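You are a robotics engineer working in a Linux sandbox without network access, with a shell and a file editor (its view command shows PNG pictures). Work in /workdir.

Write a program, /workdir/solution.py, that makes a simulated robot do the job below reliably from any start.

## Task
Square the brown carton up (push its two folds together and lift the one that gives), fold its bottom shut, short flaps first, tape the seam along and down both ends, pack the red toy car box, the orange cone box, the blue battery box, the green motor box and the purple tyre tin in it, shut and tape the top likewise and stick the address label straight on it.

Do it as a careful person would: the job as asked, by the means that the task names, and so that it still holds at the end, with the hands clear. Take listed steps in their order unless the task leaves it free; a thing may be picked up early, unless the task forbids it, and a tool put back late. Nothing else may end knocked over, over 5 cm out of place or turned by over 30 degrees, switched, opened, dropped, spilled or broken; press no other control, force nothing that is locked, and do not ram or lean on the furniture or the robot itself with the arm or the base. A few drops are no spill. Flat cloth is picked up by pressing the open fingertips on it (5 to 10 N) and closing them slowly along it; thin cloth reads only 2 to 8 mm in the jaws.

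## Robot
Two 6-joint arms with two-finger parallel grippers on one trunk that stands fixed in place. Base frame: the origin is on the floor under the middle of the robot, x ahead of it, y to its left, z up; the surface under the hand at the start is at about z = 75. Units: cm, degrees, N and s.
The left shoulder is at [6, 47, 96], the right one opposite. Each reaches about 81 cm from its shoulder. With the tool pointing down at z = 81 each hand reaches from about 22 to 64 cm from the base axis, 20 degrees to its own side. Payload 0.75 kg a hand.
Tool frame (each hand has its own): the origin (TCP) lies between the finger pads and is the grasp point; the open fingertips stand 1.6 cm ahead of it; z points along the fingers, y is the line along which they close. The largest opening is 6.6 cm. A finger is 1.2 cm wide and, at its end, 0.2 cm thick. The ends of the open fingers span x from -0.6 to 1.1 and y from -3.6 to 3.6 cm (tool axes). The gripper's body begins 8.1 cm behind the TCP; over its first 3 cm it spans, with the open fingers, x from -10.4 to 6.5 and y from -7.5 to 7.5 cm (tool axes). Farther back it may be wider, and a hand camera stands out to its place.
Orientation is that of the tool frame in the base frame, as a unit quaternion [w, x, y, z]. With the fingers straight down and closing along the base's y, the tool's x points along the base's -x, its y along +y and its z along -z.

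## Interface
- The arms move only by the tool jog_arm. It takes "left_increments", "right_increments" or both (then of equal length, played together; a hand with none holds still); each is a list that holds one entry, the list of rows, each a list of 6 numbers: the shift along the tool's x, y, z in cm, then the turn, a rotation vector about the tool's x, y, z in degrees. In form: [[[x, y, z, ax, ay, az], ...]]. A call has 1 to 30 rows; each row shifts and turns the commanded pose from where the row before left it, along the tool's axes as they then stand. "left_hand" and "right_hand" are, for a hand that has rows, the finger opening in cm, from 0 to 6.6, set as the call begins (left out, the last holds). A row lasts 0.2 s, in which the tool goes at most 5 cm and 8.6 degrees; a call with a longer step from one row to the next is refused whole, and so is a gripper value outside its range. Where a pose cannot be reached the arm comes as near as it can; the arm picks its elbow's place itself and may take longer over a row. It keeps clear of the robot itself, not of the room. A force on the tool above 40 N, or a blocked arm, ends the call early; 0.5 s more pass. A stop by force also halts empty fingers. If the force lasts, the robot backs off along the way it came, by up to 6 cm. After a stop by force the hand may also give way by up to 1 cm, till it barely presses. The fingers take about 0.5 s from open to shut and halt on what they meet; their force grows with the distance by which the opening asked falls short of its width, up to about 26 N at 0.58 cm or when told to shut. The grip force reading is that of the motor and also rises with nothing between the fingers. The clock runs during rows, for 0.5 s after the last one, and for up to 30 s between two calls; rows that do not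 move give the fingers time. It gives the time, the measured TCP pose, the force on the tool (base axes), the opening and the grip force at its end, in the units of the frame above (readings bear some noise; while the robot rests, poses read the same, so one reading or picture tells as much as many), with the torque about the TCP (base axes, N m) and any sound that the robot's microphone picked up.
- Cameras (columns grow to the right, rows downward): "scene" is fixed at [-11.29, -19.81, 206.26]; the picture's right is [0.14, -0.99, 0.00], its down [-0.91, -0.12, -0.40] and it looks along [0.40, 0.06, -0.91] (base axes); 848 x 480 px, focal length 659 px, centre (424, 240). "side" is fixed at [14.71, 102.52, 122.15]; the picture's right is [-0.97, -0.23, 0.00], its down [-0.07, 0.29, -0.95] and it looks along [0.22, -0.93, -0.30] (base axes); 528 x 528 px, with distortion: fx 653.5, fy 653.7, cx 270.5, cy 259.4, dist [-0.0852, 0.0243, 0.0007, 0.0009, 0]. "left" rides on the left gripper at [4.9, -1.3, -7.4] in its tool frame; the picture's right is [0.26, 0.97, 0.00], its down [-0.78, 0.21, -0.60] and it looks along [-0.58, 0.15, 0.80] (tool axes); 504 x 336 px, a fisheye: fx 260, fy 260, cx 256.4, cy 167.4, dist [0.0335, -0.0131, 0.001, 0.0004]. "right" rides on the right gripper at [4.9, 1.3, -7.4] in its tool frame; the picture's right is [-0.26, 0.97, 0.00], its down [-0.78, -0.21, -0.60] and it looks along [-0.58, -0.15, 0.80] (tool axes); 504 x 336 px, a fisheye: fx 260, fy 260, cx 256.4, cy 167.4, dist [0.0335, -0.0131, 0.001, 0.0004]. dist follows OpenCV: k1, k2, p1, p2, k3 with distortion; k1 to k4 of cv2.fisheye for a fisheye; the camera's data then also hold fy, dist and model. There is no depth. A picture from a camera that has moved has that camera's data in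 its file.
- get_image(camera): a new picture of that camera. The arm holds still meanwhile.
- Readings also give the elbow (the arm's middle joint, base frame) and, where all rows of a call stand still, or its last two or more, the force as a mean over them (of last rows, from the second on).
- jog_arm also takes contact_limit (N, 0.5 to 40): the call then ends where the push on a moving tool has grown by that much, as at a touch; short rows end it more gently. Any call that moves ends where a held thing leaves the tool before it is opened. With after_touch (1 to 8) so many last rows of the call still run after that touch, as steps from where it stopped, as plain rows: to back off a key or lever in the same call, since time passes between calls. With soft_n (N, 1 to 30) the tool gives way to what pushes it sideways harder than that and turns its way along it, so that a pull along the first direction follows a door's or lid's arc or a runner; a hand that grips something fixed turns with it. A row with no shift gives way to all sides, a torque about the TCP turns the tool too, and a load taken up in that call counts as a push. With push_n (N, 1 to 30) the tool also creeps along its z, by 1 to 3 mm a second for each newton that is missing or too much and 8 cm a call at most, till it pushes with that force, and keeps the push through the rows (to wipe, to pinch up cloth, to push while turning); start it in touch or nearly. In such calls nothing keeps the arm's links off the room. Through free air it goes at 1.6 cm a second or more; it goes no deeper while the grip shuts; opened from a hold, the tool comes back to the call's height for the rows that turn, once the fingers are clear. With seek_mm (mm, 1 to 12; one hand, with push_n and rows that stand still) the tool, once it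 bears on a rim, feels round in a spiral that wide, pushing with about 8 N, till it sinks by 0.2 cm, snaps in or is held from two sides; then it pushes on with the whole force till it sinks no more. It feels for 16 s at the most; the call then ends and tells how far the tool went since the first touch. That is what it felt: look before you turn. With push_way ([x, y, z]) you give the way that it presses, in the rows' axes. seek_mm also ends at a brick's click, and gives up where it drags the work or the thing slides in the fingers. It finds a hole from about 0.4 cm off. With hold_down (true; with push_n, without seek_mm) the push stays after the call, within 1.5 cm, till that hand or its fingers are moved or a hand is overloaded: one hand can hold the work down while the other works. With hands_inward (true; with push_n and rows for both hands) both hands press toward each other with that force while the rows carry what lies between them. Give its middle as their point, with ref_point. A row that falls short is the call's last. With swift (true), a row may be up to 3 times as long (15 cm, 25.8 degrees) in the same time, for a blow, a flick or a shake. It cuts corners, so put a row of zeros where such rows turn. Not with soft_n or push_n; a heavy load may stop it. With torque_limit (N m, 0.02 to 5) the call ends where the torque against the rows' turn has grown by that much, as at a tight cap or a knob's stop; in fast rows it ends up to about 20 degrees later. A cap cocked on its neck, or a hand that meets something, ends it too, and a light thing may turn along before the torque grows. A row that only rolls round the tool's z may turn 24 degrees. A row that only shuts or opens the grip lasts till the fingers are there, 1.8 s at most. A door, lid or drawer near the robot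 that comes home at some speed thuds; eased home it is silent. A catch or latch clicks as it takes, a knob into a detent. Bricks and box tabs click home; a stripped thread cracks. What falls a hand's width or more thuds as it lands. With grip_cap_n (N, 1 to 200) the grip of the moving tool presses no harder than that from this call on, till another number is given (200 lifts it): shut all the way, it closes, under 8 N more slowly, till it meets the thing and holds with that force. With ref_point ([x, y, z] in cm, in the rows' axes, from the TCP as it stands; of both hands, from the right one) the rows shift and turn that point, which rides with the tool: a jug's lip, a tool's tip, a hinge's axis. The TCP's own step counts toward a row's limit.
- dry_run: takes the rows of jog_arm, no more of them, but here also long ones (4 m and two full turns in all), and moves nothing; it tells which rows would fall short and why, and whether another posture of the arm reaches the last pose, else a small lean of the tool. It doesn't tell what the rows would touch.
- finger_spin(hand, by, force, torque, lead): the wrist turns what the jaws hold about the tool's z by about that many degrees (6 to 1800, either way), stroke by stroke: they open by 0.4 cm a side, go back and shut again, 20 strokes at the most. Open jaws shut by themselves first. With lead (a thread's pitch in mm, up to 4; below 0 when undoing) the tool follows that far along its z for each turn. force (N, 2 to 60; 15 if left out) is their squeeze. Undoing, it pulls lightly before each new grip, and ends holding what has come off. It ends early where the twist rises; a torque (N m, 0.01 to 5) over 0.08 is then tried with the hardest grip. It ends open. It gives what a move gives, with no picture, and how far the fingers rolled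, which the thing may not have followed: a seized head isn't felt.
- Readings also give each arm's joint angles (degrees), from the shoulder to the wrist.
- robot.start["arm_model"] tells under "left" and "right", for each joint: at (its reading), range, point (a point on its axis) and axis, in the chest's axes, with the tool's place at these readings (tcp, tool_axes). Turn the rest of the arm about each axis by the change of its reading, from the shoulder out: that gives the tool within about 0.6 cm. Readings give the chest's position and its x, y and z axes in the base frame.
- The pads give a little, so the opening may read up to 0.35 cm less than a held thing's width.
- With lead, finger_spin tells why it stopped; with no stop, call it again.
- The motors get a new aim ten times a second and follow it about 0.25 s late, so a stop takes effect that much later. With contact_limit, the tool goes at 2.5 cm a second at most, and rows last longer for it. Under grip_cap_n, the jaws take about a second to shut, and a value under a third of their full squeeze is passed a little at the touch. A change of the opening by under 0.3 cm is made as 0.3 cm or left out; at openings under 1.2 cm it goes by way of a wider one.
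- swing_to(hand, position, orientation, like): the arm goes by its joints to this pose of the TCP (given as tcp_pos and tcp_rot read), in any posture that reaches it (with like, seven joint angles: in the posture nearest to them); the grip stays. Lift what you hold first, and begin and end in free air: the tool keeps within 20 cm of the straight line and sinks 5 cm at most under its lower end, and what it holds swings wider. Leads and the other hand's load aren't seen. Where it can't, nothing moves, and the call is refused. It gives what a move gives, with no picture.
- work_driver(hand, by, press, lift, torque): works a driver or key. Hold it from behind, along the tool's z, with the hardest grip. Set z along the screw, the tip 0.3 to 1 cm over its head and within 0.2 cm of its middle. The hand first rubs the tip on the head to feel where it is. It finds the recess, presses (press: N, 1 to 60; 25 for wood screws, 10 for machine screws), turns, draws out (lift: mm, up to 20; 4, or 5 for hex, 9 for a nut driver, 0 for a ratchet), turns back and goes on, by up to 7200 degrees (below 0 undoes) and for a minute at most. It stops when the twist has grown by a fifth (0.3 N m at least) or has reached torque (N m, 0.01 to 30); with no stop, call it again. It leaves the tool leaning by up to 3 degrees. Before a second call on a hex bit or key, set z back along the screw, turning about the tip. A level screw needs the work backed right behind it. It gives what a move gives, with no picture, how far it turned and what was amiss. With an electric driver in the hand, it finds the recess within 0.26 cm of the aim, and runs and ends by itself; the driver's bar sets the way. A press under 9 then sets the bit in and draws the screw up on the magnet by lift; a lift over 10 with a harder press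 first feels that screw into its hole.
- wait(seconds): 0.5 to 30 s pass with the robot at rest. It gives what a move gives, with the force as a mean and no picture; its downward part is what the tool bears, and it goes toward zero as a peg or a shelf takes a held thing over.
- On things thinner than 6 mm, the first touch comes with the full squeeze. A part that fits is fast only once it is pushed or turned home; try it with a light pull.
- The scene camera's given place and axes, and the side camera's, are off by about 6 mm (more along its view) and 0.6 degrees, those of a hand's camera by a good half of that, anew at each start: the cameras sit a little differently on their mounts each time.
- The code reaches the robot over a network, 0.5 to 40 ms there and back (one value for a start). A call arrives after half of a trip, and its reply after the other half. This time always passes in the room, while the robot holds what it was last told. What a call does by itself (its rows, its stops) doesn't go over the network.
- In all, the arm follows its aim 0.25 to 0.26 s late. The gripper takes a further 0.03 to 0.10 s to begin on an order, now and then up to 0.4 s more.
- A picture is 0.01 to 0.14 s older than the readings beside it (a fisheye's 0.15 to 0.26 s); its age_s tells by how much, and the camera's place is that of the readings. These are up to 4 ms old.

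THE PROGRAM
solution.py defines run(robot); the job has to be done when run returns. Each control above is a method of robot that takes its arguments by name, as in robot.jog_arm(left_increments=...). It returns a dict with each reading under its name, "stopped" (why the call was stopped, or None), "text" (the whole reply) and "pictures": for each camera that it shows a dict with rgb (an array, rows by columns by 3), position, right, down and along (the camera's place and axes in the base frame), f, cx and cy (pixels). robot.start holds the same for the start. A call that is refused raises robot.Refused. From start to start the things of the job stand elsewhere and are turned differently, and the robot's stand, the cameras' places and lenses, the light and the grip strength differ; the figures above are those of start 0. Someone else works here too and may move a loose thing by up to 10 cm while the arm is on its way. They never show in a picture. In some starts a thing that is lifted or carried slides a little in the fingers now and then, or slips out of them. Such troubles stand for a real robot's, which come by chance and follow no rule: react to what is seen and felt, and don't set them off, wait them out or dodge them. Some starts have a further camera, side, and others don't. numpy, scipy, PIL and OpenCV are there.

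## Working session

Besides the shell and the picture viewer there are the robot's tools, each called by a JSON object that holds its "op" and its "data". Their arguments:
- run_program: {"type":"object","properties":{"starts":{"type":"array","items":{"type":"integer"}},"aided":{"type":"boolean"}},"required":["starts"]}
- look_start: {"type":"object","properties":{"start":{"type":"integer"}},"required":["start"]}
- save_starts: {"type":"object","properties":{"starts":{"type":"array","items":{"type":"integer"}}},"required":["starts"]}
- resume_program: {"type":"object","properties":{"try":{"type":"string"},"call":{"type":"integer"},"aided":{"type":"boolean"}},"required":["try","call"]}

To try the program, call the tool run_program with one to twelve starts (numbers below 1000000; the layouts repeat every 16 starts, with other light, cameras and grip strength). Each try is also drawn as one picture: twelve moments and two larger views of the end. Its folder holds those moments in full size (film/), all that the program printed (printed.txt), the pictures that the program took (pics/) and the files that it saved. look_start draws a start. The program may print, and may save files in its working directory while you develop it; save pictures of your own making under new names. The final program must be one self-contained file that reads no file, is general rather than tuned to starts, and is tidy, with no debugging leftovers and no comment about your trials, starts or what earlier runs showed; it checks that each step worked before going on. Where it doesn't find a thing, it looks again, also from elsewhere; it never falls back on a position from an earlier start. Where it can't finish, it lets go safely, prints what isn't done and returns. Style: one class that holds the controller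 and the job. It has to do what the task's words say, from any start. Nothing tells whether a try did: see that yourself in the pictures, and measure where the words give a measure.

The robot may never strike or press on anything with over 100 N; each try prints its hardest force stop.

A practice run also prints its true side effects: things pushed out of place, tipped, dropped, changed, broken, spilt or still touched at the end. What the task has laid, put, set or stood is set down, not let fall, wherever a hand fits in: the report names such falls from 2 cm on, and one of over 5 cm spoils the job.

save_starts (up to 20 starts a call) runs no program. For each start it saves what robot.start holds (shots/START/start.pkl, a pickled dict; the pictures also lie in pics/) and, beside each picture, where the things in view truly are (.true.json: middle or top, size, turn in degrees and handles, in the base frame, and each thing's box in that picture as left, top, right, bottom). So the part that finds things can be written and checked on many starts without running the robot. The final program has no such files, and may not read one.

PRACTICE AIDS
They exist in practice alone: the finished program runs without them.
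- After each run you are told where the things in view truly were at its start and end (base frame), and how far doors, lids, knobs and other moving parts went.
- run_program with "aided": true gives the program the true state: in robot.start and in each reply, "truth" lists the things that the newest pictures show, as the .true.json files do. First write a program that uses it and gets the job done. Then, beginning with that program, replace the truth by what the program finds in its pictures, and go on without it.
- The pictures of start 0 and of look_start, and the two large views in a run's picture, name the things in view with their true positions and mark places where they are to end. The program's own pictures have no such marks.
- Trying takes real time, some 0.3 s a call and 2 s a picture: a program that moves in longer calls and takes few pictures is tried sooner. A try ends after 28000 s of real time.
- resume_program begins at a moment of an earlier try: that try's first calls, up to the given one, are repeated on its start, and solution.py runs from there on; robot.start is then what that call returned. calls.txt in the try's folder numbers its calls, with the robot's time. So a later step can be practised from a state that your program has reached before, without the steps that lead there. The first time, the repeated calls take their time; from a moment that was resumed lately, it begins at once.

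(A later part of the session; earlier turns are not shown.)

{"op": "resume_program", "data": {"try": "095_start0", "call": 149, "aided": true}}

```text
start 0: the program crashed; ended at 503 s after 98 calls; force stops 0; side effects: parcel back bottom is still touched; parcel front bottom is still touched; picture: runs/096_start0/film.png
truly, at the start (base frame, cm): brown carton middle [42.5, -19.2, 75.2], turned -86.0 degrees; red toy car box middle [32.7, 14.3, 77.2], turned -90.0 degrees; brown carton inside top [38.1, -19.5, 82.8], turned -86.0 degrees; orange cone box middle [40.1, 14.7, 77.0], turned -90.0 degrees; blue battery box middle [47.0, 11.5, 77.2], turned -90.0 degrees; green motor box middle [41.1, 3.5, 76.9], turned -90.0 degrees; purple tyre tin middle [33.1, 3.1, 77.2], turned -90.0 degrees; address label middle [62.0, 3.2, 82.5], turned -94.0 degrees; brown carton left bottom flap middle [33.8, -16.3, 75.8], turned to 0.0 degrees (shut 90.0, open 0.0); brown carton left wall middle [42.2, -15.7, 75.8], turned to 2.0 degrees (shut 90.0, open 0.0); brown carton front bottom flap middle [33.6, -19.9, 75.2], turned to 0.0 degrees (shut 90.0, open 0.0); brown carton left top flap middle [50.7, -15.0, 75.8], turned to 0.0 degrees (shut 90.0, open 0.0); brown carton front top flap middle [51.4, -18.5, 75.2], turned to 0.0 degrees (shut 90.0, open 0.0); brown carton back wall middle [43.7, -34.1, 76.1], turned to 178.0 degrees (shut 90.0, open 0.0); brown carton back bottom flap middle [34.8, -34.8, 76.1], turned to 0.0 degrees (shut 90.0, open 0.0); grey order tray middle [39.5, 9.5, 75.6], turned -90.0 degrees
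truly, at the end (base frame, cm): brown carton middle [42.4, -7.7, 87.6], turned 169.0 degrees; red toy car box middle [32.7, 14.3, 77.2], turned -90.0 degrees; brown carton inside top [41.0, -15.3, 92.1], turned 169.0 degrees; orange cone box middle [40.1, 14.7, 77.0], turned -90.0 degrees; blue battery box middle [47.0, 11.5, 77.2], turned -90.0 degrees; green motor box middle [41.1, 3.5, 76.9], turned -90.0 degrees; purple tyre tin middle [33.1, 3.1, 77.2], turned -90.0 degrees; address label middle [62.0, 3.2, 82.5], turned -94.0 degrees; brown carton back bottom flap middle [39.9, -19.0, 92.7], turned to 90.3 degrees (shut 90.0, open 0.0); brown carton right bottom flap middle [33.6, -13.9, 92.3], turned to 90.0 degrees (shut 90.0, open 0.0); brown carton front bottom flap middle [41.7, -11.5, 92.9], turned to 87.5 degrees (shut 90.0, open 0.0); brown carton back wall middle [39.2, -22.7, 87.6], turned to 91.4 degrees (shut 90.0, open 0.0); brown carton right wall middle [29.8, -13.1, 87.6], turned to 88.6 degrees (shut 90.0, open 0.0); brown carton left bottom flap middle [48.1, -16.6, 92.3], turned to 90.0 degrees (shut 90.0, open 0.0); brown carton left wall middle [51.8, -17.4, 87.6], turned to 88.6 degrees (shut 90.0, open 0.0); brown carton right top flap middle [29.8, -13.1, 79.1], turned to -0.0 degrees (shut 90.0, open 0.0)
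truly, parts that move: brown carton left bottom flap turns from 90 (shut) to 0 (open) degrees: 0 at the start, 0 to 111.5 on the way, 90 at the end; brown carton left wall turns from 90 (shut) to 0 (open) degrees: 2 at the start, 2 to 90 on the way, 88.6 at the end; brown carton front bottom flap turns from 90 (shut) to 0 (open) degrees: 0 at the start, -2.9 to 88.2 on the way, 87.5 at the end; brown carton left top flap turns from 90 (shut) to 0 (open) degrees: 0 at the start, 0 to 0 on the way, 0 at the end; brown carton front top flap turns from 90 (shut) to 0 (open) degrees: 0 at the start, 0 to 1.6 on the way, 1.1 at the end; brown carton back wall turns from 90 (shut) to 0 (open) degrees: 178 at the start, 90.1 to 178 on the way, 91.4 at the end; brown carton back bottom flap turns from 90 (shut) to 0 (open) degrees: 0 at the start, -2.4 to 90.3 on the way, 90.3 at the end; brown carton back top flap turns from 90 (shut) to 0 (open) degrees: 0 at the start, -1 to 3.1 on the way, -0.1 at the end
from 095_start0/state_149.pkl
GRASP -8.4 3.4
  over 0 [ 0.6 -0.2  0.1] -0.14 2.2 C[42.5, -7.6  44.3 off[-0.5  0.2  0.9]
  over 1 [ 1.  -0.4  0.1] -0.36 2.2 C[42.5, -7.6  44.7 off[-0.5  0.7  1. ]
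  over 2 [ 1.3 -0.6  0.2] -0.58 2.23 C[42.5, -7.6  44.7 off[-0.6  1.4  1.2]
  over 3 [ 1.2 -0.6  0.2] -0.53 2.3 C[42.5, -7.6  44.8 off[-0.6  2.6  1.4]
  over 4 [ 1.7 -0.8  0.1] -0.87 2.38 C[42.5, -7.6  43.8 off[-0.9  2.9  1.1]
  over 5.5 [ 2.1 -1.   0.1] -1.17 2.48 C[42.4, -7.7  43.3 off[-1.1  4.1  1. ]
  near  63.1 off[ 3.6 -0.2  5.7]
GRASP -8.4 2.3
  over 0 [ 0.7 -0.1  0.2] -0.05 2.2 C[42.4, -7.7  38.1 off[-1.1  0.2 -1.2]
  over 1 [ 1.  -0.3  0.1] -0.26 2.2 C[42.4, -7.7  38.1 off[-1.2  0.8 -1.2]
  over 2 [ 1.1 -0.5  0.2] -0.45 2.27 C[42.4, -7.7  39.2 off[-1.1  1.6 -0.8]
  over 3 [ 1.4 -0.6  0.2] -0.56 2.3 C[42.4, -7.7  39.8 off[-1.1  2.4 -0.6]
  over 4 [ 1.5 -0.6  0.1] -0.6 2.41 C[42.4, -7.7  39.6 off[-1.1  3.3 -0.6]
  over 5.5 [ 2.1 -0.8  0.1] -1.06 2.45 C[42.4, -7.7  40.1 off[-1.1  4.1 -0.4]
  near  42.5 off[-1.4  0.9  0.8]
GRASP -9.6 2.3
Traceback (most recent call last):
  File "solution.py", line 1721, in run
    if not d.attempt(what, step): print('FAIL', what, d.robot.n); break
           ~~~~~~~~~^^^^^^^^^^^^
  File "solution.py", line 1744, in <lambda>
    Dev.attempt = lambda s, what, step: step() or True
                                        ~~~~^^
  File "solution.py", line 1743, in <lambda>
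    Dev.steps = lambda s: [('exp', lambda: exp(s))]
                                           ~~~^^^
  File "solution.py", line 1738, in exp
    print('  over', over, s.lag('right'), s.last['right_torque'][1], s.opening('right'), s.told(n)[:12], s.gun_truth(n).split('swing')[1])
                                                                                                         ~~~~~~~~~~~~~~~~~~~~~~~~~~~~~^^^
IndexError: list index out of range
```

```bash
cd /workdir && cat p/00_geo.py p/20_move.py
```

```text
"""Squares a flat carton up, folds and tapes its bottom, packs it, shuts and tapes its top and labels it.

Lengths are in cm and angles in degrees. A pose is a pair of a position and a matrix whose columns are the axes.
"""
import cv2
import numpy as np
from scipy.optimize import least_squares, minimize
from scipy.spatial.transform import Rotation

X, Y, Z = np.eye(3)
SIDE = {'left': 1, 'right': -1}
TABLE = 75.0


def require(condition, complaint):
    if not condition:
        raise RuntimeError(complaint)


# ---------------------------------------------------------------- geometry

def vec(*values):
    return np.array(values, float)


def unit(v):
    return np.asarray(v, float) / np.linalg.norm(v)


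def sin(angle):
    return np.sin(np.radians(angle))


def cos(angle):
    return np.cos(np.radians(angle))


def spin(vector):
    """The rotation that a rotation vector stands for."""
    return Rotation.from_rotvec(vector, degrees=True).as_matrix()


def turn(axis, angle):
    return spin(unit(axis) * angle)


def spin_of(axes):
    return Rotation.from_matrix(axes).as_rotvec(degrees=True)


def heading(v):
    return np.degrees(np.arctan2(v[1], v[0]))


def wrapped(angle):
    return (angle + 180) % 360 - 180


def frame(z, y):
    """Axes with this z, and with y as near to the given one as can be."""
    z = unit(z)
    x = unit(np.cross(y, z))
    return np.column_stack([x, np.cross(z, x), z])


def pointing(azimuth, dip, roll=0):
    """Tool axes that point along an azimuth and dip under the level; at roll 0 the hand's camera is underneath."""
    return turn(Z, azimuth) @ frame([cos(dip), 0, -sin(dip)], Y) @ turn(Z, roll)


DOWN = pointing(0, 90)
WEDGE = pointing(0, 78, 90)


def tip_at(point, axes, across=0.0):
    """The pose that puts the fingertips' middle, or a spot so far along the jaws' line, at the point."""
    return point - axes @ (TIP + across * Y), axes


def shifted(pose, by):
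    return pose[0] + by, pose[1]


def pushing(pose, force):
    """The pose together with the force that the hand is to exert there."""
    return pose[0], pose[1], np.asarray(force, float)


def blend(a, b, t):
    force = sum(share * pose[2] for share, pose in ((1 - t, a), (t, b)) if len(pose) > 2) + np.zeros(3)
    return a[0] + (b[0] - a[0]) * t, a[1] @ spin(spin_of(a[1].T @ b[1]) * t), force


def block(low, high, pitch=1.5):
    """Points on the faces of a box."""
    lines = [np.linspace(a, b, int(np.ceil((b - a) / pitch)) + 1) for a, b in zip(low, high)]
    points = np.stack(np.meshgrid(*lines), -1).reshape(-1, 3)
    return points[(np.isclose(points, low) | np.isclose(points, high)).any(1)]


# ---------------------------------------------------------------- the arms

LIMITS = vec((-175, -104, 8, -175, 4, -175), (175, 70, 178, 175, 126, 175))
FRICTION = vec(0.14, 0.60, 0.43, 0.14, 0.22, 0.18)      # lag of each joint behind its command
FRICTION_PER_LOAD = vec(0, 0.06, 0, 0.1, 0, 0)
SAG_PER_LOAD = vec(0, 0.2, 0.11, 0.48, 0.25, 0)
GIVE = vec(0.3, 0.3, 0.2, 0.8, 0.6, 3.3)                # how far each joint gives way to a torque of 1 N m
TIP = vec(0.25, 0, 1.6)                                 # the middle of the fingertips, in the tool's axes
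BODY = [block((-3.3, -7.5, -10), (3.3, 7.5, -7.8)), block((3.5, -2.9, -9), (6.4, 2.9, -6.8)),
        block((-10.8, -2.2, -14), (-6, 2.2, -10)), block((-3, -3, -23), (3, 3, -10))]


def hand_parts(pose, opening):
    """Points on each of the fingers, the gripper's rail, its camera, its motor and the wrist."""
    fingers = [[(0.25 + x * (0.85 + 0.3 * back), y * (opening / 2 + outer * (0.2 + 0.42 * back)), 1.6 - back)
                for back in range(9) for x in (-1, 0, 1) for outer in (0, 1)] for y in (-1, 1)]
    return [part @ pose[1].T + pose[0] for part in fingers + BODY]


def hand_points(pose, opening=6.6):
    return np.vstack(hand_parts(pose, opening))


def shoulder(hand):
    return vec(6, 47 * SIDE[hand], 96)


def links(hand, q):
    """The tool's pose at these joint angles, and each joint's point and axis."""
    sign, base = -SIDE[hand], shoulder(hand)
    out = vec(cos(sign * q[0]), sin(sign * q[0]), 0)
    across = vec(-out[1], out[0], 0)
    elbow = base + 30.59 * (out * sin(q[1] + 11.2) + Z * cos(q[1] + 11.2))
    fore = out * sin(q[1] + q[2]) + Z * cos(q[1] + q[2])
    wrist = elbow + 30 * fore
    bend = turn(fore, sign * q[3]) @ across
    z = turn(bend, q[4]) @ fore
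    pose = wrist + 20 * z, frame(z, turn(z, sign * q[5]) @ bend)
    return (pose, np.array([base, base, elbow, wrist, wrist, wrist]),
            np.array([sign * Z, across, across, sign * fore, bend, sign * z]))


def forward(hand, q):
    return links(hand, q)[0]


def inverse(hand, pose):
    """The joint angles that give this pose, or None where it is too far off."""
    (point, axes), sign = pose[:2], -SIDE[hand]
    z, y = axes[:, 2], axes[:, 1]
    reach = point - 20 * z - shoulder(hand)
    span = np.linalg.norm(reach)
    if not 5 < span < 60.5:
        return None
    out = unit(reach * (1, 1, 0))
    across = vec(-out[1], out[0], 0)
    upper = np.degrees(np.arctan2(reach @ out, reach[2]) - np.arccos((30.59 ** 2 + span ** 2 - 900) / (61.18 * span)))
    fore = (reach - 30.59 * (out * sin(upper) + Z * cos(upper))) / 30
    under = np.cross(across, fore)
    roll = heading((z @ under, z @ across))
    bend = across * cos(roll) - under * sin(roll)
    return vec(sign * heading(out), upper - 11.2, heading((fore[2], fore @ out)) % 360 - upper + 11.2, sign * roll,
               np.degrees(np.arccos(np.clip(z @ fore, -1, 1))), sign * heading((bend @ y, np.cross(bend, y) @ z)))


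def leeway(hand, pose, offset=0):
    """How far the nearest joint is from its limit at this pose; negative where the pose is out of reach."""
    q = inverse(hand, pose)
    return -99.0 if q is None else np.min((q - offset - LIMITS) * ((1,), (-1,)))


def easiest(hand, poses):
    """The first of the poses that is well within the joints' limits, or else the one that is most so."""
    return max(poses, key=lambda pose: min(leeway(hand, pose), 15))


def aloft(roll):
    """A pose in which the right hand is high enough to turn the tape gun round."""
    return forward('right', vec(10, -5, 75, 0, 110, roll))


def lead(hand, q, way, forces=()):
    """What the joints' commands must be ahead by, against friction and weight and to exert forces at points of the tool."""
    (point, axes), points, pins = links(hand, q)

    def torques(where, force):
        return (np.cross(where - points, force / 100) * pins).sum(1)

    load = sum(torques(middle, -9.81 * mass * Z) * (np.arange(6) < count)
               for middle, mass, count in (((points[1] + points[2]) / 2, 0.9, 2), ((points[2] + points[3]) / 2, 0.8, 3),
                                           (point - 10 * axes[:, 2], 0.9, 6)))
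    return ((FRICTION + FRICTION_PER_LOAD * np.abs(load)) * way - SAG_PER_LOAD * load
            + GIVE * sum(torques(point + axes @ where, force) for where, force in forces))


# ---------------------------------------------------------------- cameras

def pixel(camera, points):
    """Where points fall in a camera's picture."""
    local = (np.asarray(points, float) - camera['position']) @ camera['axes']
    k = camera.get('dist')
    if camera.get('model') == 'fisheye':
        radius = np.hypot(local[..., 0], local[..., 1]) + 1e-9
        angle = np.arctan2(radius, local[..., 2])
        bent = angle * (1 + k[0] * angle ** 2 + k[1] * angle ** 4 + k[2] * angle ** 6 + k[3] * angle ** 8)
        flat = local[..., :2] * (np.where(angle < 1.4, bent, 9) / radius)[..., None]
    else:
        flat = local[..., :2] / np.maximum(local[..., 2:], 1)
        if k is not None:
            square = (flat ** 2).sum(-1, keepdims=True)
            flat = flat * (1 + k[0] * square + k[1] * square ** 2)
    return flat * (camera['f'], camera.get('fy', camera['f'])) + (camera['cx'], camera['cy'])


def nudged(camera, error):
    """The camera moved by three lengths and turned by three angles, along and about its own axes."""
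    return {**camera, 'position': camera['position'] + camera['axes'] @ error[:3],
            'axes': camera['axes'] @ spin(error[3:])}


def grid(middle, axes, half, scale):
    """Points on a rectangle, scale to a cm: columns run along the first axis, rows along the second."""
    a, b = np.meshgrid(*[np.arange(-round(h * scale), round(h * scale) + 1) / scale for h in half])
    return middle + a[..., None] * axes[:, 0] + b[..., None] * axes[:, 1]


def sample(camera, points, image=None):
    """The picture's colours, or those of an image like it, at a grid of points."""
    at = pixel(camera, points).astype('float32')
    return cv2.remap(camera['rgb'] if image is None else image, at[..., 0], at[..., 1], cv2.INTER_LINEAR)


class Packer:
    """Controls the robot and does the job."""

    def __init__(self, robot):
        self.robot, self.last = robot, robot.start
        self.offset = {hand: np.zeros(6) for hand in SIDE}       # true joint angles less their readings
        self.camera_error = {name: np.zeros(6) for name in ('scene', *SIDE)}
        self.way = {hand: np.zeros(6) for hand in SIDE}          # the way in which each joint last went
        self.aim, self.sent, self.mount = {}, {}, {}
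        self.load = {hand: np.zeros((0, 3)) for hand in SIDE}    # points on what a hand holds, in its axes
        self.weight = {hand: [] for hand in SIDE}                # where and with what force it bears that
        self.contact = dict.fromkeys(SIDE, TIP)                  # where it exerts forces
        self.held = {}                                           # what a hand holds, and how to put it down
        self.place = {'platform': np.zeros(3)}
        self.looks, self.gun_home, self.gun_astray = dict(LOOKS), None, False
        self.attitude = self.upper = self.lower = self.former = None
        self.gains = {name: np.ones(3) for name in self.camera_error}
        for hand in SIDE:
            point, axes = self.aim[hand] = self.pose(hand)
            seen = robot.start['pictures'][hand]
            self.mount[hand] = (axes.T @ (seen['position'] - point),
                                axes.T @ np.column_stack([seen['right'], seen['down'], seen['along']]))
            self.rebase(hand)

    # ------------------------------------------------------------ moving

    def reading(self, hand):
        return np.delete(np.array(self.last[hand + '_joint angles'], float), 2)

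    def pose(self, hand):
        return forward(hand, self.reading(hand) + self.offset[hand])

    def tip(self, hand, across=0.0):
        """Where the fingertips' middle is, or a spot so far along the jaws' line."""
        point, axes = self.pose(hand)
        return point + axes @ (TIP + across * Y)

    def lag(self, hand):
        """How far the point with which the hand bears on things is from where it was sent."""
        (point, axes), aim = self.pose(hand), self.aim[hand]
        return point - aim[0] + (axes - aim[1]) @ self.contact[hand]

    def opening(self, hand):
        return self.last[hand + '_opening']

    def rebase(self, hand):
        """Takes the hand to be free, so that the next move makes up for what it is off by."""
        q = self.reading(hand)
        self.sent[hand] = forward(hand, q + lead(hand, q, self.way[hand], self.weight[hand]))

    def plan(self, hand, poses):
        """For each pose the joints' ways and the command that gets the hand there."""
        steps, before, way = [], inverse(hand, self.aim[hand]), self.way[hand]
        for pose in poses:
            q = inverse(hand, pose)
            require(leeway(hand, pose, self.offset[hand]) >= 1 and np.abs(q - before).max() <= 90,
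                    f'the {hand} hand cannot reach {np.round(pose[0])}')
            way, before = np.clip(way + (q - before) / 0.1, -1, 1), q
            q = q - self.offset[hand]
            forces = [*self.weight[hand], (self.contact[hand], pose[2])]
            steps.append((pose, way, forward(hand, q + lead(hand, q, way, forces))))
        return steps

    def go(self, left=None, right=None, step=3.0, angle=7.0, touching=(), **options):
        """Moves the hands together along straight lines through their poses; tells whether nothing stopped them.

        Hands that push, or are touching something, keep their command, and so go on pressing.
        """
        routes = {hand: route if isinstance(route, list) else [route]
                  for hand, route in (('left', left), ('right', right)) if route is not None}
        tracks = {hand: [self.aim[hand]] for hand in routes}
        for index in range(max(map(len, routes.values()))):
            legs = {hand: (tracks[hand][-1], route[min(index, len(route) - 1)]) for hand, route in routes.items()}
            count = 1 + int(max(max(np.linalg.norm(b[0] - a[0]) / step, np.linalg.norm(spin_of(a[1].T @ b[1])) / angle,
                                    np.linalg.norm(blend(a, b, 1)[2] - blend(a, b, 0)[2]) / 3)
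                                for a, b in legs.values()) - 1e-6)
            for hand, (a, b) in legs.items():
                tracks[hand] += [blend(a, b, (i + 1) / count) for i in range(count)]
        plans = {hand: self.plan(hand, track[1:]) for hand, track in tracks.items()}
        rows = {hand: [] for hand in plans}
        for steps in zip(*plans.values()):
            legs = {hand: (self.sent[hand], command) for hand, (_, _, command) in zip(plans, steps)}
            count = 1 + int(max(max(np.linalg.norm(b[0] - a[0]) / 4.9, np.linalg.norm(spin_of(a[1].T @ b[1])) / 8.5)
                                for a, b in legs.values()))
            if len(next(iter(rows.values()))) + count > 30 and not self.send(rows, options):
                return False
            for hand, state in zip(plans, steps):
                poses = [blend(*legs[hand], i / count) for i in range(count + 1)]
                rows[hand] += [np.r_[a[1].T @ (b[0] - a[0]), spin_of(a[1].T @ b[1])].tolist() for a, b in zip(poses, poses[1:])]
                self.aim[hand], self.way[hand], self.sent[hand] = state
        if not self.send(rows, options):
            return False
        for hand in plans:
            if hand not in touching and not self.aim[hand][2].any():
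                self.rebase(hand)
        return True

    def send(self, rows, options):
        """Plays the rows and empties them."""
        self.last = self.robot.jog_arm(**{hand + '_increments': [list(rows[hand])] for hand in rows}, **options)
        stopped = self.last['stopped'] or any(np.linalg.norm(self.lag(hand)) > 9 for hand in rows)
        for hand in rows:
            rows[hand].clear()
            if stopped:
                self.aim[hand] = self.pose(hand)
                self.rebase(hand)
        return not stopped

    def move(self, left=None, right=None, **options):
        """Like go, for moves that nothing should stop."""
        require(self.go(left, right, **options), f'an arm was stopped on its way ({self.last["stopped"]})')

    def grip(self, hand, opening, rows=4, **options):
        self.move(**{hand: [self.aim[hand]] * rows, hand + '_hand': opening}, **options)

    def touch(self, hand, pose, way=-Z, most=3.0, needed=True, firm=0.5):
        """Feels from a pose along a way till the hand is held back; tells how far from the pose that is."""
        for depth in np.arange(0.6, most, 0.4):
            self.move(**{hand: shifted(pose, depth * way)}, step=0.5, touching=[hand])
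            behind, force = -self.lag(hand) @ way, -way @ self.last[hand + '_force']
            if behind > firm or behind > 0.15 and force > 20:
                return depth - behind
        require(not needed, f'the {hand} hand feels nothing at {np.round(pose[0])}')
        return most

    def gaps(self, points, ignored=()):
        """For each solid around, how far each point lies outside it in x, y and z."""
        for name in self.place.keys() - set(ignored):
            middle, axes = spot(self.place[name])
            local = (points - middle) @ axes
            for solid in BULK.get(name) or [np.vstack(self.looks[name][1])]:
                yield np.maximum(solid.min(0) - (0, 0, 99) - local, local - solid.max(0))

    def room(self, points, *ignored):
        """The least distance from the points to the things around; negative where they are inside one."""
        return min((np.linalg.norm(np.maximum(gap, 0), axis=1) + np.minimum(gap.max(1), 0)).min()
                   for gap in self.gaps(points, ignored))

    def deficit(self, hand, pose):
        """How much higher the hand and its load would have to be to pass clear over everything."""
        points = np.vstack([hand_points(pose), self.load[hand] @ pose[1].T + pose[0]])
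        return 2 + max(np.max(-gap[gap[:, :2].max(1) < 1.5, 2], initial=TABLE - points[:, 2].min())
                       for gap in self.gaps(points))

    def route(self, hand, goal):
        """Poses that take the hand to the goal by its joints, raised where something is in the way."""
        require(leeway(hand, goal) >= 0, f'the {hand} hand cannot reach {np.round(goal[0])}')
        start = self.aim[hand]
        ends = [shifted(pose, max(0, self.deficit(hand, pose)) * Z) for pose in (start, goal)]
        a, b = [inverse(hand, high if leeway(hand, high) > 0 else low) for high, low in zip(ends, (start, goal))]
        fine = [forward(hand, q) for q in np.linspace(a, b, 40)]
        cost = np.cumsum([0] + [max(np.linalg.norm(v[0] - u[0]) / 4.0, np.linalg.norm(spin_of(u[1].T @ v[1])) / 7.0,
                                    np.abs(b - a).max() / 39 / 10.0) for u, v in zip(fine, fine[1:])])
        share = np.interp(np.linspace(0, cost[-1], int(cost[-1]) + 2), cost, np.linspace(0, 1, 40))
        poses = [forward(hand, a + (b - a) * t) for t in share]
        need = np.maximum([self.deficit(hand, pose) for pose in poses], 0)
        index = np.arange(len(need))
        lift = np.maximum((need - 1.5 * np.abs(index - index[:, None])).max(1), 0)
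        return [shifted(pose, up * Z) for pose, up in zip(poses, lift)] + [goal]

    def travel(self, left=None, right=None, **options):
        """Takes hands through free air to poses that can be come down on."""
        goals = {'left': left, 'right': right}
        self.move(**{hand: self.route(hand, goal) for hand, goal in goals.items() if goal is not None},
                  step=4.5, angle=8.0, **options)

    def park(self, *hands):
        """Draws the hands, or both, back over the robot's own platform, out of the scene camera's view."""
        self.travel(**{hand: (vec(8, 29 * SIDE[hand], 104), pointing(-90 * SIDE[hand], 80)) for hand in hands or SIDE})

    # ------------------------------------------------------------ taking pictures

    def look(self, name):
        """A new picture, with the camera's true place."""
        if name in SIDE:
            self.last = self.robot.wait(seconds=0.5)
        seen = dict(self.robot.get_image(camera=name)['pictures'][name], name=name)
        seen['told'] = np.array(seen['position'], float), np.column_stack([seen['right'], seen['down'], seen['along']])
        seen['tint'] = tint(seen['rgb'], self.gains[name])
        seen['readings'] = {hand: self.reading(hand) for hand in SIDE}
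        seen = self.placed(seen, self.offset, self.camera_error)
        parts = []
        for hand in SIDE:
            pose, joints, _ = links(hand, self.reading(hand) + self.offset[hand])
            if name == hand:
                parts += hand_parts(pose, self.opening(hand))[:2]
            elif name == 'scene':
                ball = drum(4, -3, 3)
                parts += hand_parts(pose, self.opening(hand)) + [np.vstack([joints[i] + ball, joints[i + 1] + ball]) for i in (1, 2)]
        return {**seen, 'clear': unhidden(seen, parts)}

    def placed(self, seen, offset, camera_error):
        """The picture with the place that its camera has, given these errors of the joints and the cameras."""
        name, (point, axes) = seen['name'], seen['told']
        if name in SIDE:
            tool, tool_axes = forward(name, seen['readings'][name] + offset[name])
            point, axes = tool + tool_axes @ self.mount[name][0], tool_axes @ self.mount[name][1]
        return nudged({**seen, 'position': point, 'axes': axes}, camera_error[name])

    def viewpoint(self, hand, target, axes, distance):
        """The pose with these axes in which the hand's camera sees the target beyond the fingers."""
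        return target - axes @ (distance * unit([-0.4, 0.1 * SIDE[hand], 0.91]) + self.mount[hand][0]), axes

    def vantage(self, hand, target, toward, distance):
        """A free pose in which the hand's camera sees the target from as near to a direction as can be."""
        poses = [self.viewpoint(hand, target, pointing(azimuth, dip, roll), distance)
                 for azimuth in range(-180, 180, 15) for dip in (30, 45, 60, 75) for roll in range(-135, 136, 45)]
        for pose in sorted(poses, key=lambda pose: -(pose[0] + pose[1] @ self.mount[hand][0]) @ toward):
            if leeway(hand, pose) > 15 and self.deficit(hand, pose) <= 0:
                return pose
        raise RuntimeError(f'the {hand} hand cannot look at {np.round(target)}')
```

```bash
cd /workdir && cat p/10_see.py p/33_carry.py
```

```text
def cast(camera, points, origin, normal=Z):
    """Where the camera's rays through the points meet a plane whose normal points toward it."""
    rays = points - camera['position']
    return camera['position'] + rays * (((origin - camera['position']) @ normal) / np.minimum(rays @ normal, -0.5))[..., None]


# ---------------------------------------------------------------- colours and outlines

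WOOD = vec(1.116, 1, 0.719)                             # the table's colour, which serves as a white balance
COLOURS = {'red': (0, 18, 0.42, 9), 'orange': (40, 19, 0.55, 9), 'blue': (-108, 25, 0.35, 9),
           'green': (145, 35, 0.3, 9), 'purple': (-62, 25, 0.35, 9), 'brown': (46, 13, 0.2, 0.7),
           'amber': (21, 38, 0.55, 9),
           'grey': (-127, 45, 0.07, 0.3), 'yellow': (75, 22, 0.17, 0.7)}    # hue, its leeway, least and most chroma


def balance(views):
    """What a camera's colours must be multiplied by, going by the bare wood in its pictures."""
    plane = grid(vec(48, -5, TABLE), np.eye(3), (20, 60), 1)
    logs = np.log(np.vstack([sample(seen, plane, cv2.blur(seen['rgb'], (3, 3))).reshape(-1, 3) for seen in views]) + 0.5)
    ratios = logs[logs[:, 1] > 3.7] - logs[logs[:, 1] > 3.7, 1:2]
    ratios = ratios[(np.abs(ratios - np.log(WOOD)) < (0.25, 1, 0.2)).all(1)]
    wood = np.percentile(ratios, 20, axis=0)
    for _ in range(8):
        wood = np.median(ratios[np.abs(ratios[:, 0] - wood[0]) < 0.04], axis=0)
    return WOOD / np.exp(wood)


def tint(rgb, gains):
    """Hue, chroma and the brightness beside that of wood and card; glare changes neither of the first two."""
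    red, green, blue = cv2.split(cv2.GaussianBlur((rgb * gains).astype('float32'), (0, 0), 0.7))
    hue, chroma = heading((red - green, green - blue)), np.hypot(red - green, green - blue)
    light = (red + green + blue) / 3 + 2
    level = np.percentile(np.append(light[(np.abs(hue - 60) < 22) & (chroma > 0.2 * light) & (light > 30)], 90), 65)
    return hue, chroma / np.minimum(light, level), light / level


def likeness(seen, colour):
    """From 1 for the colour down to -1 for another; greys, as of the robot or of print, hardly count."""
    hue, chroma, light = seen['tint']
    if colour == 'white':
        depth = np.minimum((light - 1.2) / 0.35, (0.2 - chroma / light) / 0.06)
    else:
        middle, slack, least, most = COLOURS[colour]
        depth = np.minimum((slack - np.abs(wrapped(hue - middle))) / 6,
                           np.minimum(chroma - least, most - chroma) / (0.25 * least))
    other = np.interp(chroma / np.maximum(light, 1) ** 2, (0.15, 0.25), (0.25, 1))
    return ((np.clip(0.5 + depth / 2, 0, 1) * (1 + other) - other) * seen['clear']).astype('float32')


def unhidden(seen, solids):
    """1 for the pixels that none of the convex solids covers, else 0."""
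    mask = np.ones(seen['rgb'].shape[:2], 'uint8')
    for points in solids:
        cv2.fillConvexPoly(mask, cv2.convexHull(np.round(pixel(seen, points)).astype('int32')), 0)
    return mask


def corners(low, high):
    return block(low, high, 1000)


def slab(length, width, low, high):
    return corners((-length / 2, -width / 2, low), (length / 2, width / 2, high))


def drum(radius, low, high):
    return np.array([(radius * cos(a), radius * sin(a), z) for a in range(0, 360, 20) for z in (low, high)])


def spot(place):
    """The pose on the table that a place, which is x, y and a heading, stands for."""
    return vec(place[0], place[1], TABLE), turn(Z, place[2])


def within(place, points):
    """Points given in the axes of a place, in the base's."""
    middle, axes = spot(place)
    return middle + np.asarray(points, float) @ axes.T


def outline(camera, solids, plane):
    """How much of each cell of a grid the convex solids cover, as the camera sees them."""
    mask, cell = np.zeros(plane.shape[:2], 'uint8'), np.array([plane[0, 1], plane[1, 0]]) - plane[0, 0]
    normal = unit(np.cross(*cell))
    for points in solids:
        flat = (cast(camera, points, plane[0, 0], normal) - plane[0, 0]) @ cell.T / (cell[0] @ cell[0])
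        cv2.fillConvexPoly(mask, cv2.convexHull(np.round(flat * 16).astype('int32')), 255, cv2.LINE_AA, 4)
    return mask.astype('float32') / 255


def rim(mask, width):
    return cv2.dilate(mask, np.ones((2 * width + 1,) * 2, 'uint8')) - mask


def search(seen, colour, solids, middle, reach, headings, scale=3):
    """The place within reach of the middle where the solids best cover a patch of the colour."""
    points = np.vstack(solids)
    height, radius = TABLE + points[:, 2].mean(), np.ceil(np.linalg.norm(np.ptp(points, axis=0)) * 0.7 + 2)
    middle, reach = vec(*middle[:2], height), np.broadcast_to(reach, 2)
    weights = sample(seen, grid(middle, np.eye(3), reach + radius, scale), likeness(seen, colour))
    plane, best = grid(middle, np.eye(3), (radius, radius), scale), []
    for angle in headings:
        mask = outline(seen, [within((*middle[:2], angle), points) for points in solids], plane)
        _, score, _, at = cv2.minMaxLoc(cv2.matchTemplate(weights, mask - 0.7 * rim(mask, scale), cv2.TM_CCORR))
        best.append((score, *(middle[:2] + vec(*at) / scale - reach), angle))
    return vec(*max(best)[1:])


def facing(seen, colour, solids, scale=6):
    """A grid about the solids that faces the camera, and what each cell adds to a score in square cm of the colour."""
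    points = np.vstack(solids)
    middle = (points.min(0) + points.max(0)) / 2
    axes = frame(seen['position'] - middle, seen['axes'][:, 1])
    flat = (cast(seen, points, middle, axes[:, 2]) - middle) @ axes
    plane = grid(middle, axes, np.minimum(np.abs(flat).max(0)[:2] + 4, 45), scale)
    return plane, sample(seen, plane, likeness(seen, colour)) / scale ** 2


def agreement(views, colour, solids):
    """The score of the solids' outline in all views, and the share of it that shows the colour in the best view."""
    score = share = 0
    for seen in views:
        plane, weights = facing(seen, colour, solids)
        mask = outline(seen, solids, plane)
        score += np.vdot(mask, weights)
        share = max(share, np.vdot(mask, weights > 0) / (max(np.vdot(mask, weights != 0), mask.sum() / 2) + 1))
    return score, share


def fit(views, colour, model, guess, steps):
    """Adjusts the figures that shape and place a model's solids till they cover the colour; gives them and the agreement."""
    layers = [(seen, *facing(seen, colour, model(guess))) for seen in views]

    def cost(change):
        solids = model(guess + change * steps)
        return 0.02 * change @ change - sum(np.vdot(outline(seen, solids, plane), weights) for seen, plane, weights in layers)

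    change = np.zeros(len(guess))
    for size in (1, -0.5, 0.25):
        simplex = change + size * np.vstack([0 * change, np.eye(len(change))])
        change = minimize(cost, change, method='Nelder-Mead',
                          options={'initial_simplex': simplex, 'xatol': 0.03, 'fatol': 1}).x
    return guess + change * steps, *agreement(views, colour, model(guess + change * steps))


def match(views, looks, around, reach, turned):
    """Like fit, for the place of a thing with these looks that is within reach of a place and turned by so much at most."""
    colour, solids = looks
    headings = around[2] + np.linspace(-turned, turned, 2 * round(turned / 7) + 1)
    return max((fit(views, colour, lambda at: [within(at, points) for points in solids],
                    search(seen, colour, solids, around, reach, headings), vec(0.5, 0.5, 4)) for seen in views),
               key=lambda result: result[1])


def apart(a, b):
    return np.linalg.norm(a[:2] - b[:2])


# ---------------------------------------------------------------- the things

GOODS = {'red box': (8.5, 4.0, 3.6), 'orange box': (7.0, 4.2, 3.2), 'blue box': (6.0, 3.1, 3.6),
         'green box': (5.0, 3.6, 3.0), 'purple tin': (4.9, 4.9, 3.6)}
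SLOTS = {'red box': (5.7, 2.4), 'orange box': (-5.7, 3.15), 'blue box': (0, 3.6),        # along the seam and across it
         'green box': (-5.6, -3.9), 'purple tin': (0.2, -4.0)}
LOOKS = {'carton': ('brown', [slab(25.4, 37.2, 0.2, 0.8)]),      # colour, and the solids that have it
         'tray': ('grey', [slab(23, 24, 0.2, 1.1)]),
         'label': ('white', [slab(11.4, 7.6, 7.48, 7.52)]),
         'tape gun': ('red', [drum(3.7, 5.3, 5.4), corners((-19.3, -4.0, 1.8), (-6.1, -2.0, 4.0))]),
         **{name: (name.split()[0], [drum(length / 2, 0.2, 0.2 + height) if length == width
                                     else slab(length, width, 0.2, 0.2 + height)])
            for name, (length, width, height) in GOODS.items()}}
BULK = {'platform': [corners((-42, -62, 0), (17.5, 62, 8.3))],   # solids to keep clear of, if not those above
        'table': [corners((42, -70, 0), (90, 70, 12)), corners((49, -70, 0), (90, 70, 27)), corners((29, 28, 0), (90, 70, 15))],
        'label': [slab(11.4, 7.6, 0, 7.6), slab(12, 12, 0, 7.6) + 2.6 * X],
        'tape gun': [slab(10.8, 6, 0, 5.5), slab(6, 10.8, 0, 5.5), slab(8.8, 8.8, 0, 5.5),
                     corners((-19.5, -4.2, 0), (0, -1.8, 4.2)), corners((-8.5, -4, 0), (0, 1.5, 1)),
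                     corners((0, -7.2, 0), (11.8, 0, 5.5))]}
MARKS = {'carton': [((x, y, z), (2, 2)) for x in (-12.5, 12.5) for y, z in ((18.4, 0.7), (-18.4, 0.9), (3.6, 1))]
                   + [((x, 3.6, 1.1), (2.3, 2)) for x in (-5, 5)],      # level patches to recognise, and half sizes
         'tray': [((x, y, 0.9), (2, 2)) for x in (-11, 11) for y in (-11.5, 11.5)],
         'label': [((x, 0, 7.5), (2.5, 3.4)) for x in (-3, 3)],
         'tape gun': [((0, 0, 5.4), (4, 4))],
         **{name: [((0, 0, 0.4 + height), vec(length, width) * (0.35 if length == width else 0.45))]
            for name, (length, width, height) in GOODS.items()}}

GUN_GRASP, GUN_MIDDLE, ROLLER = vec(-8.4, -3, 3.4), vec(0, -1, 2.9), vec(10.5, -5.7, 2.9)      # in the gun's axes
SWING = 43.5                                            # how far it swings down in the hand, till its butt meets the camera
GUN = [drum(5.3, 0.5, 5.3), LOOKS['tape gun'][1][1],                                         # roll, handle and tape
       np.array([(x, y, z) for x, y in ((5, 1.3), (9.4, -6.6), (9.8, -6.8)) for z in (0.5, 5.3)])]

UPRIGHT = np.eye(3)                                     # the carton's own x runs along its seam, z to its upper end
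LYING = np.column_stack([Y, -Z, -X])
OPEN, AJAR, SHUT = (0, 0, 0, 0), (90, 90, 40, 40), (90, 90, 90, 90)      # of an end's far, near, left and right flap
RIM = 4.65                                              # from the carton's middle to its short flaps' hinges


def panels(axes, upper, lower, square=90):
    """The walls and flaps of the carton with these axes, about its middle."""
    sheets = []
    for index, (out, apart, half, high) in enumerate(((X, 11.3, 7.5, RIM), (-X, 11.3, 7.5, RIM),
                                                      (Y, 7.8, 11, 5.1), (-Y, 7.8, 11, 5.1))):
        hinges = [out * apart + np.outer((-half, half), np.cross(Z, out)) + end * high * Z for end in (1, -1)]
        sheets.append(np.vstack(hinges))
        for hinge, end, angle in zip(hinges, (1, -1), (upper[index], lower[index])):
            sheets.append(np.vstack([hinge, hinge + 7.65 * (end * Z * cos(angle) - out * sin(angle))]))
    shear = np.column_stack([X, vec(cos(square), sin(square), 0), Z])
    return np.array(sheets) @ (axes @ shear).T


def resting(solids):
    return [points - np.vstack(solids)[:, 2].min() * Z for points in solids]


def gun_pose(at):
    """The pose of the gun that rests on the table at a place, pitched and rolled by two more angles."""
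    axes = turn(Z, at[2]) @ turn(Y, at[3]) @ turn(X, at[4])
    return vec(at[0], at[1], TABLE - (np.vstack(BULK['tape gun']) @ axes[2]).min()), axes


def gun_solids(at):
    middle, axes = gun_pose(at)
    return [middle + points @ axes.T for points in GUN]


def recognise(reference, seen, middle, axes, half, reach, scale=5):
    """The pixel at which a level patch of the reference picture shows in another picture, or None."""
    distance = np.linalg.norm(middle - seen['position'])
    if distance > 65 or not np.all(np.abs(pixel(seen, middle) / (seen['cx'], seen['cy']) - 1) < 1):
        return None
    pattern = sample(reference, grid(middle, axes, half, scale))
    scores = cv2.matchTemplate(sample(seen, grid(middle, axes, np.add(half, reach), scale)),
                               cv2.GaussianBlur(pattern, (0, 0), distance / 100), cv2.TM_CCOEFF_NORMED)
    _, best, _, (column, row) = cv2.minMaxLoc(scores)
    if best < 0.72 or not (0 < row < scores.shape[0] - 1 and 0 < column < scores.shape[1] - 1):
        return None
    at = [index + (a - c) / (2 * (a - 2 * b + c) - 1e-6)
          for index, (a, b, c) in ((column, scores[row, column - 1:column + 2]), (row, scores[row - 1:row + 2, column]))]
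    return pixel(seen, middle + axes[:, :2] @ (at - (vec(*scores.shape[::-1]) - 1) / 2) / scale)

    # ------------------------------------------------------------ moving the carton

    def tray_edge(self):
        return within(self.place['tray'], LOOKS['tray'][1][0])[:, 1].min()

    def bench(self):
        """The place at which both hands can work on the carton's upper end."""
        return vec(np.interp(self.place['table'][0], (15, 23, 31, 37), (36, 41, 41, 46)), min(-12, self.tray_edge() - 13.5), -5)

    def berth(self):
        """The place at which the carton is packed."""
        return vec(self.bench()[0] - 2, min(-19, self.tray_edge() - 27), 0)

    def course(self, place, tip=0, yaw=0, lift=2.0):
        """The poses by which the carton goes to a place just above the table, tipped forward and turned on the way."""
        poses, start = [], self.place['carton']
        for t in np.linspace(0, 1, 13):
            axes = turn(Z, yaw * np.interp(t, (0.3, 1), (0, 1))) @ turn(Y, tip * np.interp(t, (0, 0.7), (0, 1))) @ self.attitude
            poses.append(shifted(self.body(start + t * (place - start), axes), lift * Z))
        self.place['carton'], self.former = place, (self.attitude, self.upper, self.lower)
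        self.note(axes, self.upper, self.lower)
        return poses + [self.body()]

    def carry(self, along, slant, place, **way):
        """Takes the carton to a place by its upper right flap, gripped so far along it with the tool at this slant."""
        grasp = turn(Y, -slant) @ DOWN

        def on_flap(body, back=0.0):
            return body[0] + body[1] @ (vec(along, -7.7, 10.6) - back * grasp[:, 2]), body[1] @ grasp

        self.travel(right=shifted(on_flap(self.body(), 6), 1.5 * Z), right_hand=6.6)
        self.confirm('carton')
        self.move(right=[shifted(on_flap(self.body(), 1.5), 1.0 * Z), on_flap(self.body())], step=1.5)
        self.grip('right', 0, touching=['right'], grip_cap_n=200)
        self.say('taken', self.opening('right'))
        require(0.12 < self.opening('right') < 0.8, 'the flap is not between the fingers')
        self.move(right=[on_flap(body) for body in self.course(place, **way)], step=1.5, angle=5, touching=['right'])
        self.say('carried', self.opening('right'))
        self.grip('right', 4)
        self.move(right=on_flap(self.body(), 6))
        self.find_carton()

    def upright(self):
        return self.attitude[2, 2] > 0.5

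    def bring(self, place):
        """Takes the upright carton to a place, unless it is about there."""
        def there():
            return apart(self.place['carton'], place) < 4.5 and abs(self.place['carton'][2] - place[2]) < 13

        if not there():
            self.carry(0, 10, place, lift=0.2 if self.lower == SHUT else 2)
        require(there(), 'the carton has not come to its place')

    def stand_up(self):
        """Stands the lying carton on its far end, with its seam away from the robot."""
        if not self.upright():
            self.carry(1, 20, self.bench(), tip=90, yaw=-90)
        require(self.upright(), 'the carton has not stood up')

    def tip_forward(self):
        """Takes the carton between both hands and sets it on its far wall."""
        def clasping(bodies, gap, force=0):
            return {hand: [pushing(tip_at(middle + axes @ vec(1.2 * side - 3.4, side * (7.85 + gap), 0.5),
                                          axes @ pointing(-90 * side, 0, -10 * side)), -side * force * axes[:, 1])
                           for middle, axes in bodies] for hand, side in SIDE.items()}

        self.travel(**{hand: shifted(poses[0], 4 * Z) for hand, poses in clasping([self.body()], 4).items()}, left_hand=6.6, right_hand=6.6)
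        self.confirm('carton')
        self.move(**clasping([self.body()], 1.5), step=1.5)
        for gap in np.arange(0.6, -2.5, -0.4):
            self.move(**clasping([self.body()], gap), step=0.5, touching=SIDE)
            held = (self.lag('left') - self.lag('right'))[1]
            if held > 1:
                break
        require(held > 1, 'the carton is not between the hands')
        gap += held / 2
        self.move(**clasping([self.body()], gap, 7), step=0.5)
        self.say('clasped', gap, held)
        course = self.course(self.place['carton'] * (1, 1, 0), tip=90)
        leaving = clasping([self.body()], gap), clasping([self.body()], 4)
        self.note(turn(Y, -90), OPEN, SHUT)
        self.move(**clasping(course, gap, 7), step=1, angle=4)
        self.say('tipped')
        self.move(**leaving[0], step=0.5, touching=SIDE)
        self.move(**leaving[1], step=1)
        self.find_carton()

    def turn_over(self):
        """Sets the carton on its far wall and then on its taped end, at the place for packing."""
        if self.upper == SHUT:
            self.tip_forward()
        if not self.upright():
            self.carry(2, -12, self.berth(), tip=90)
        require(self.upright() and self.lower == SHUT, 'the carton has not turned over')
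```

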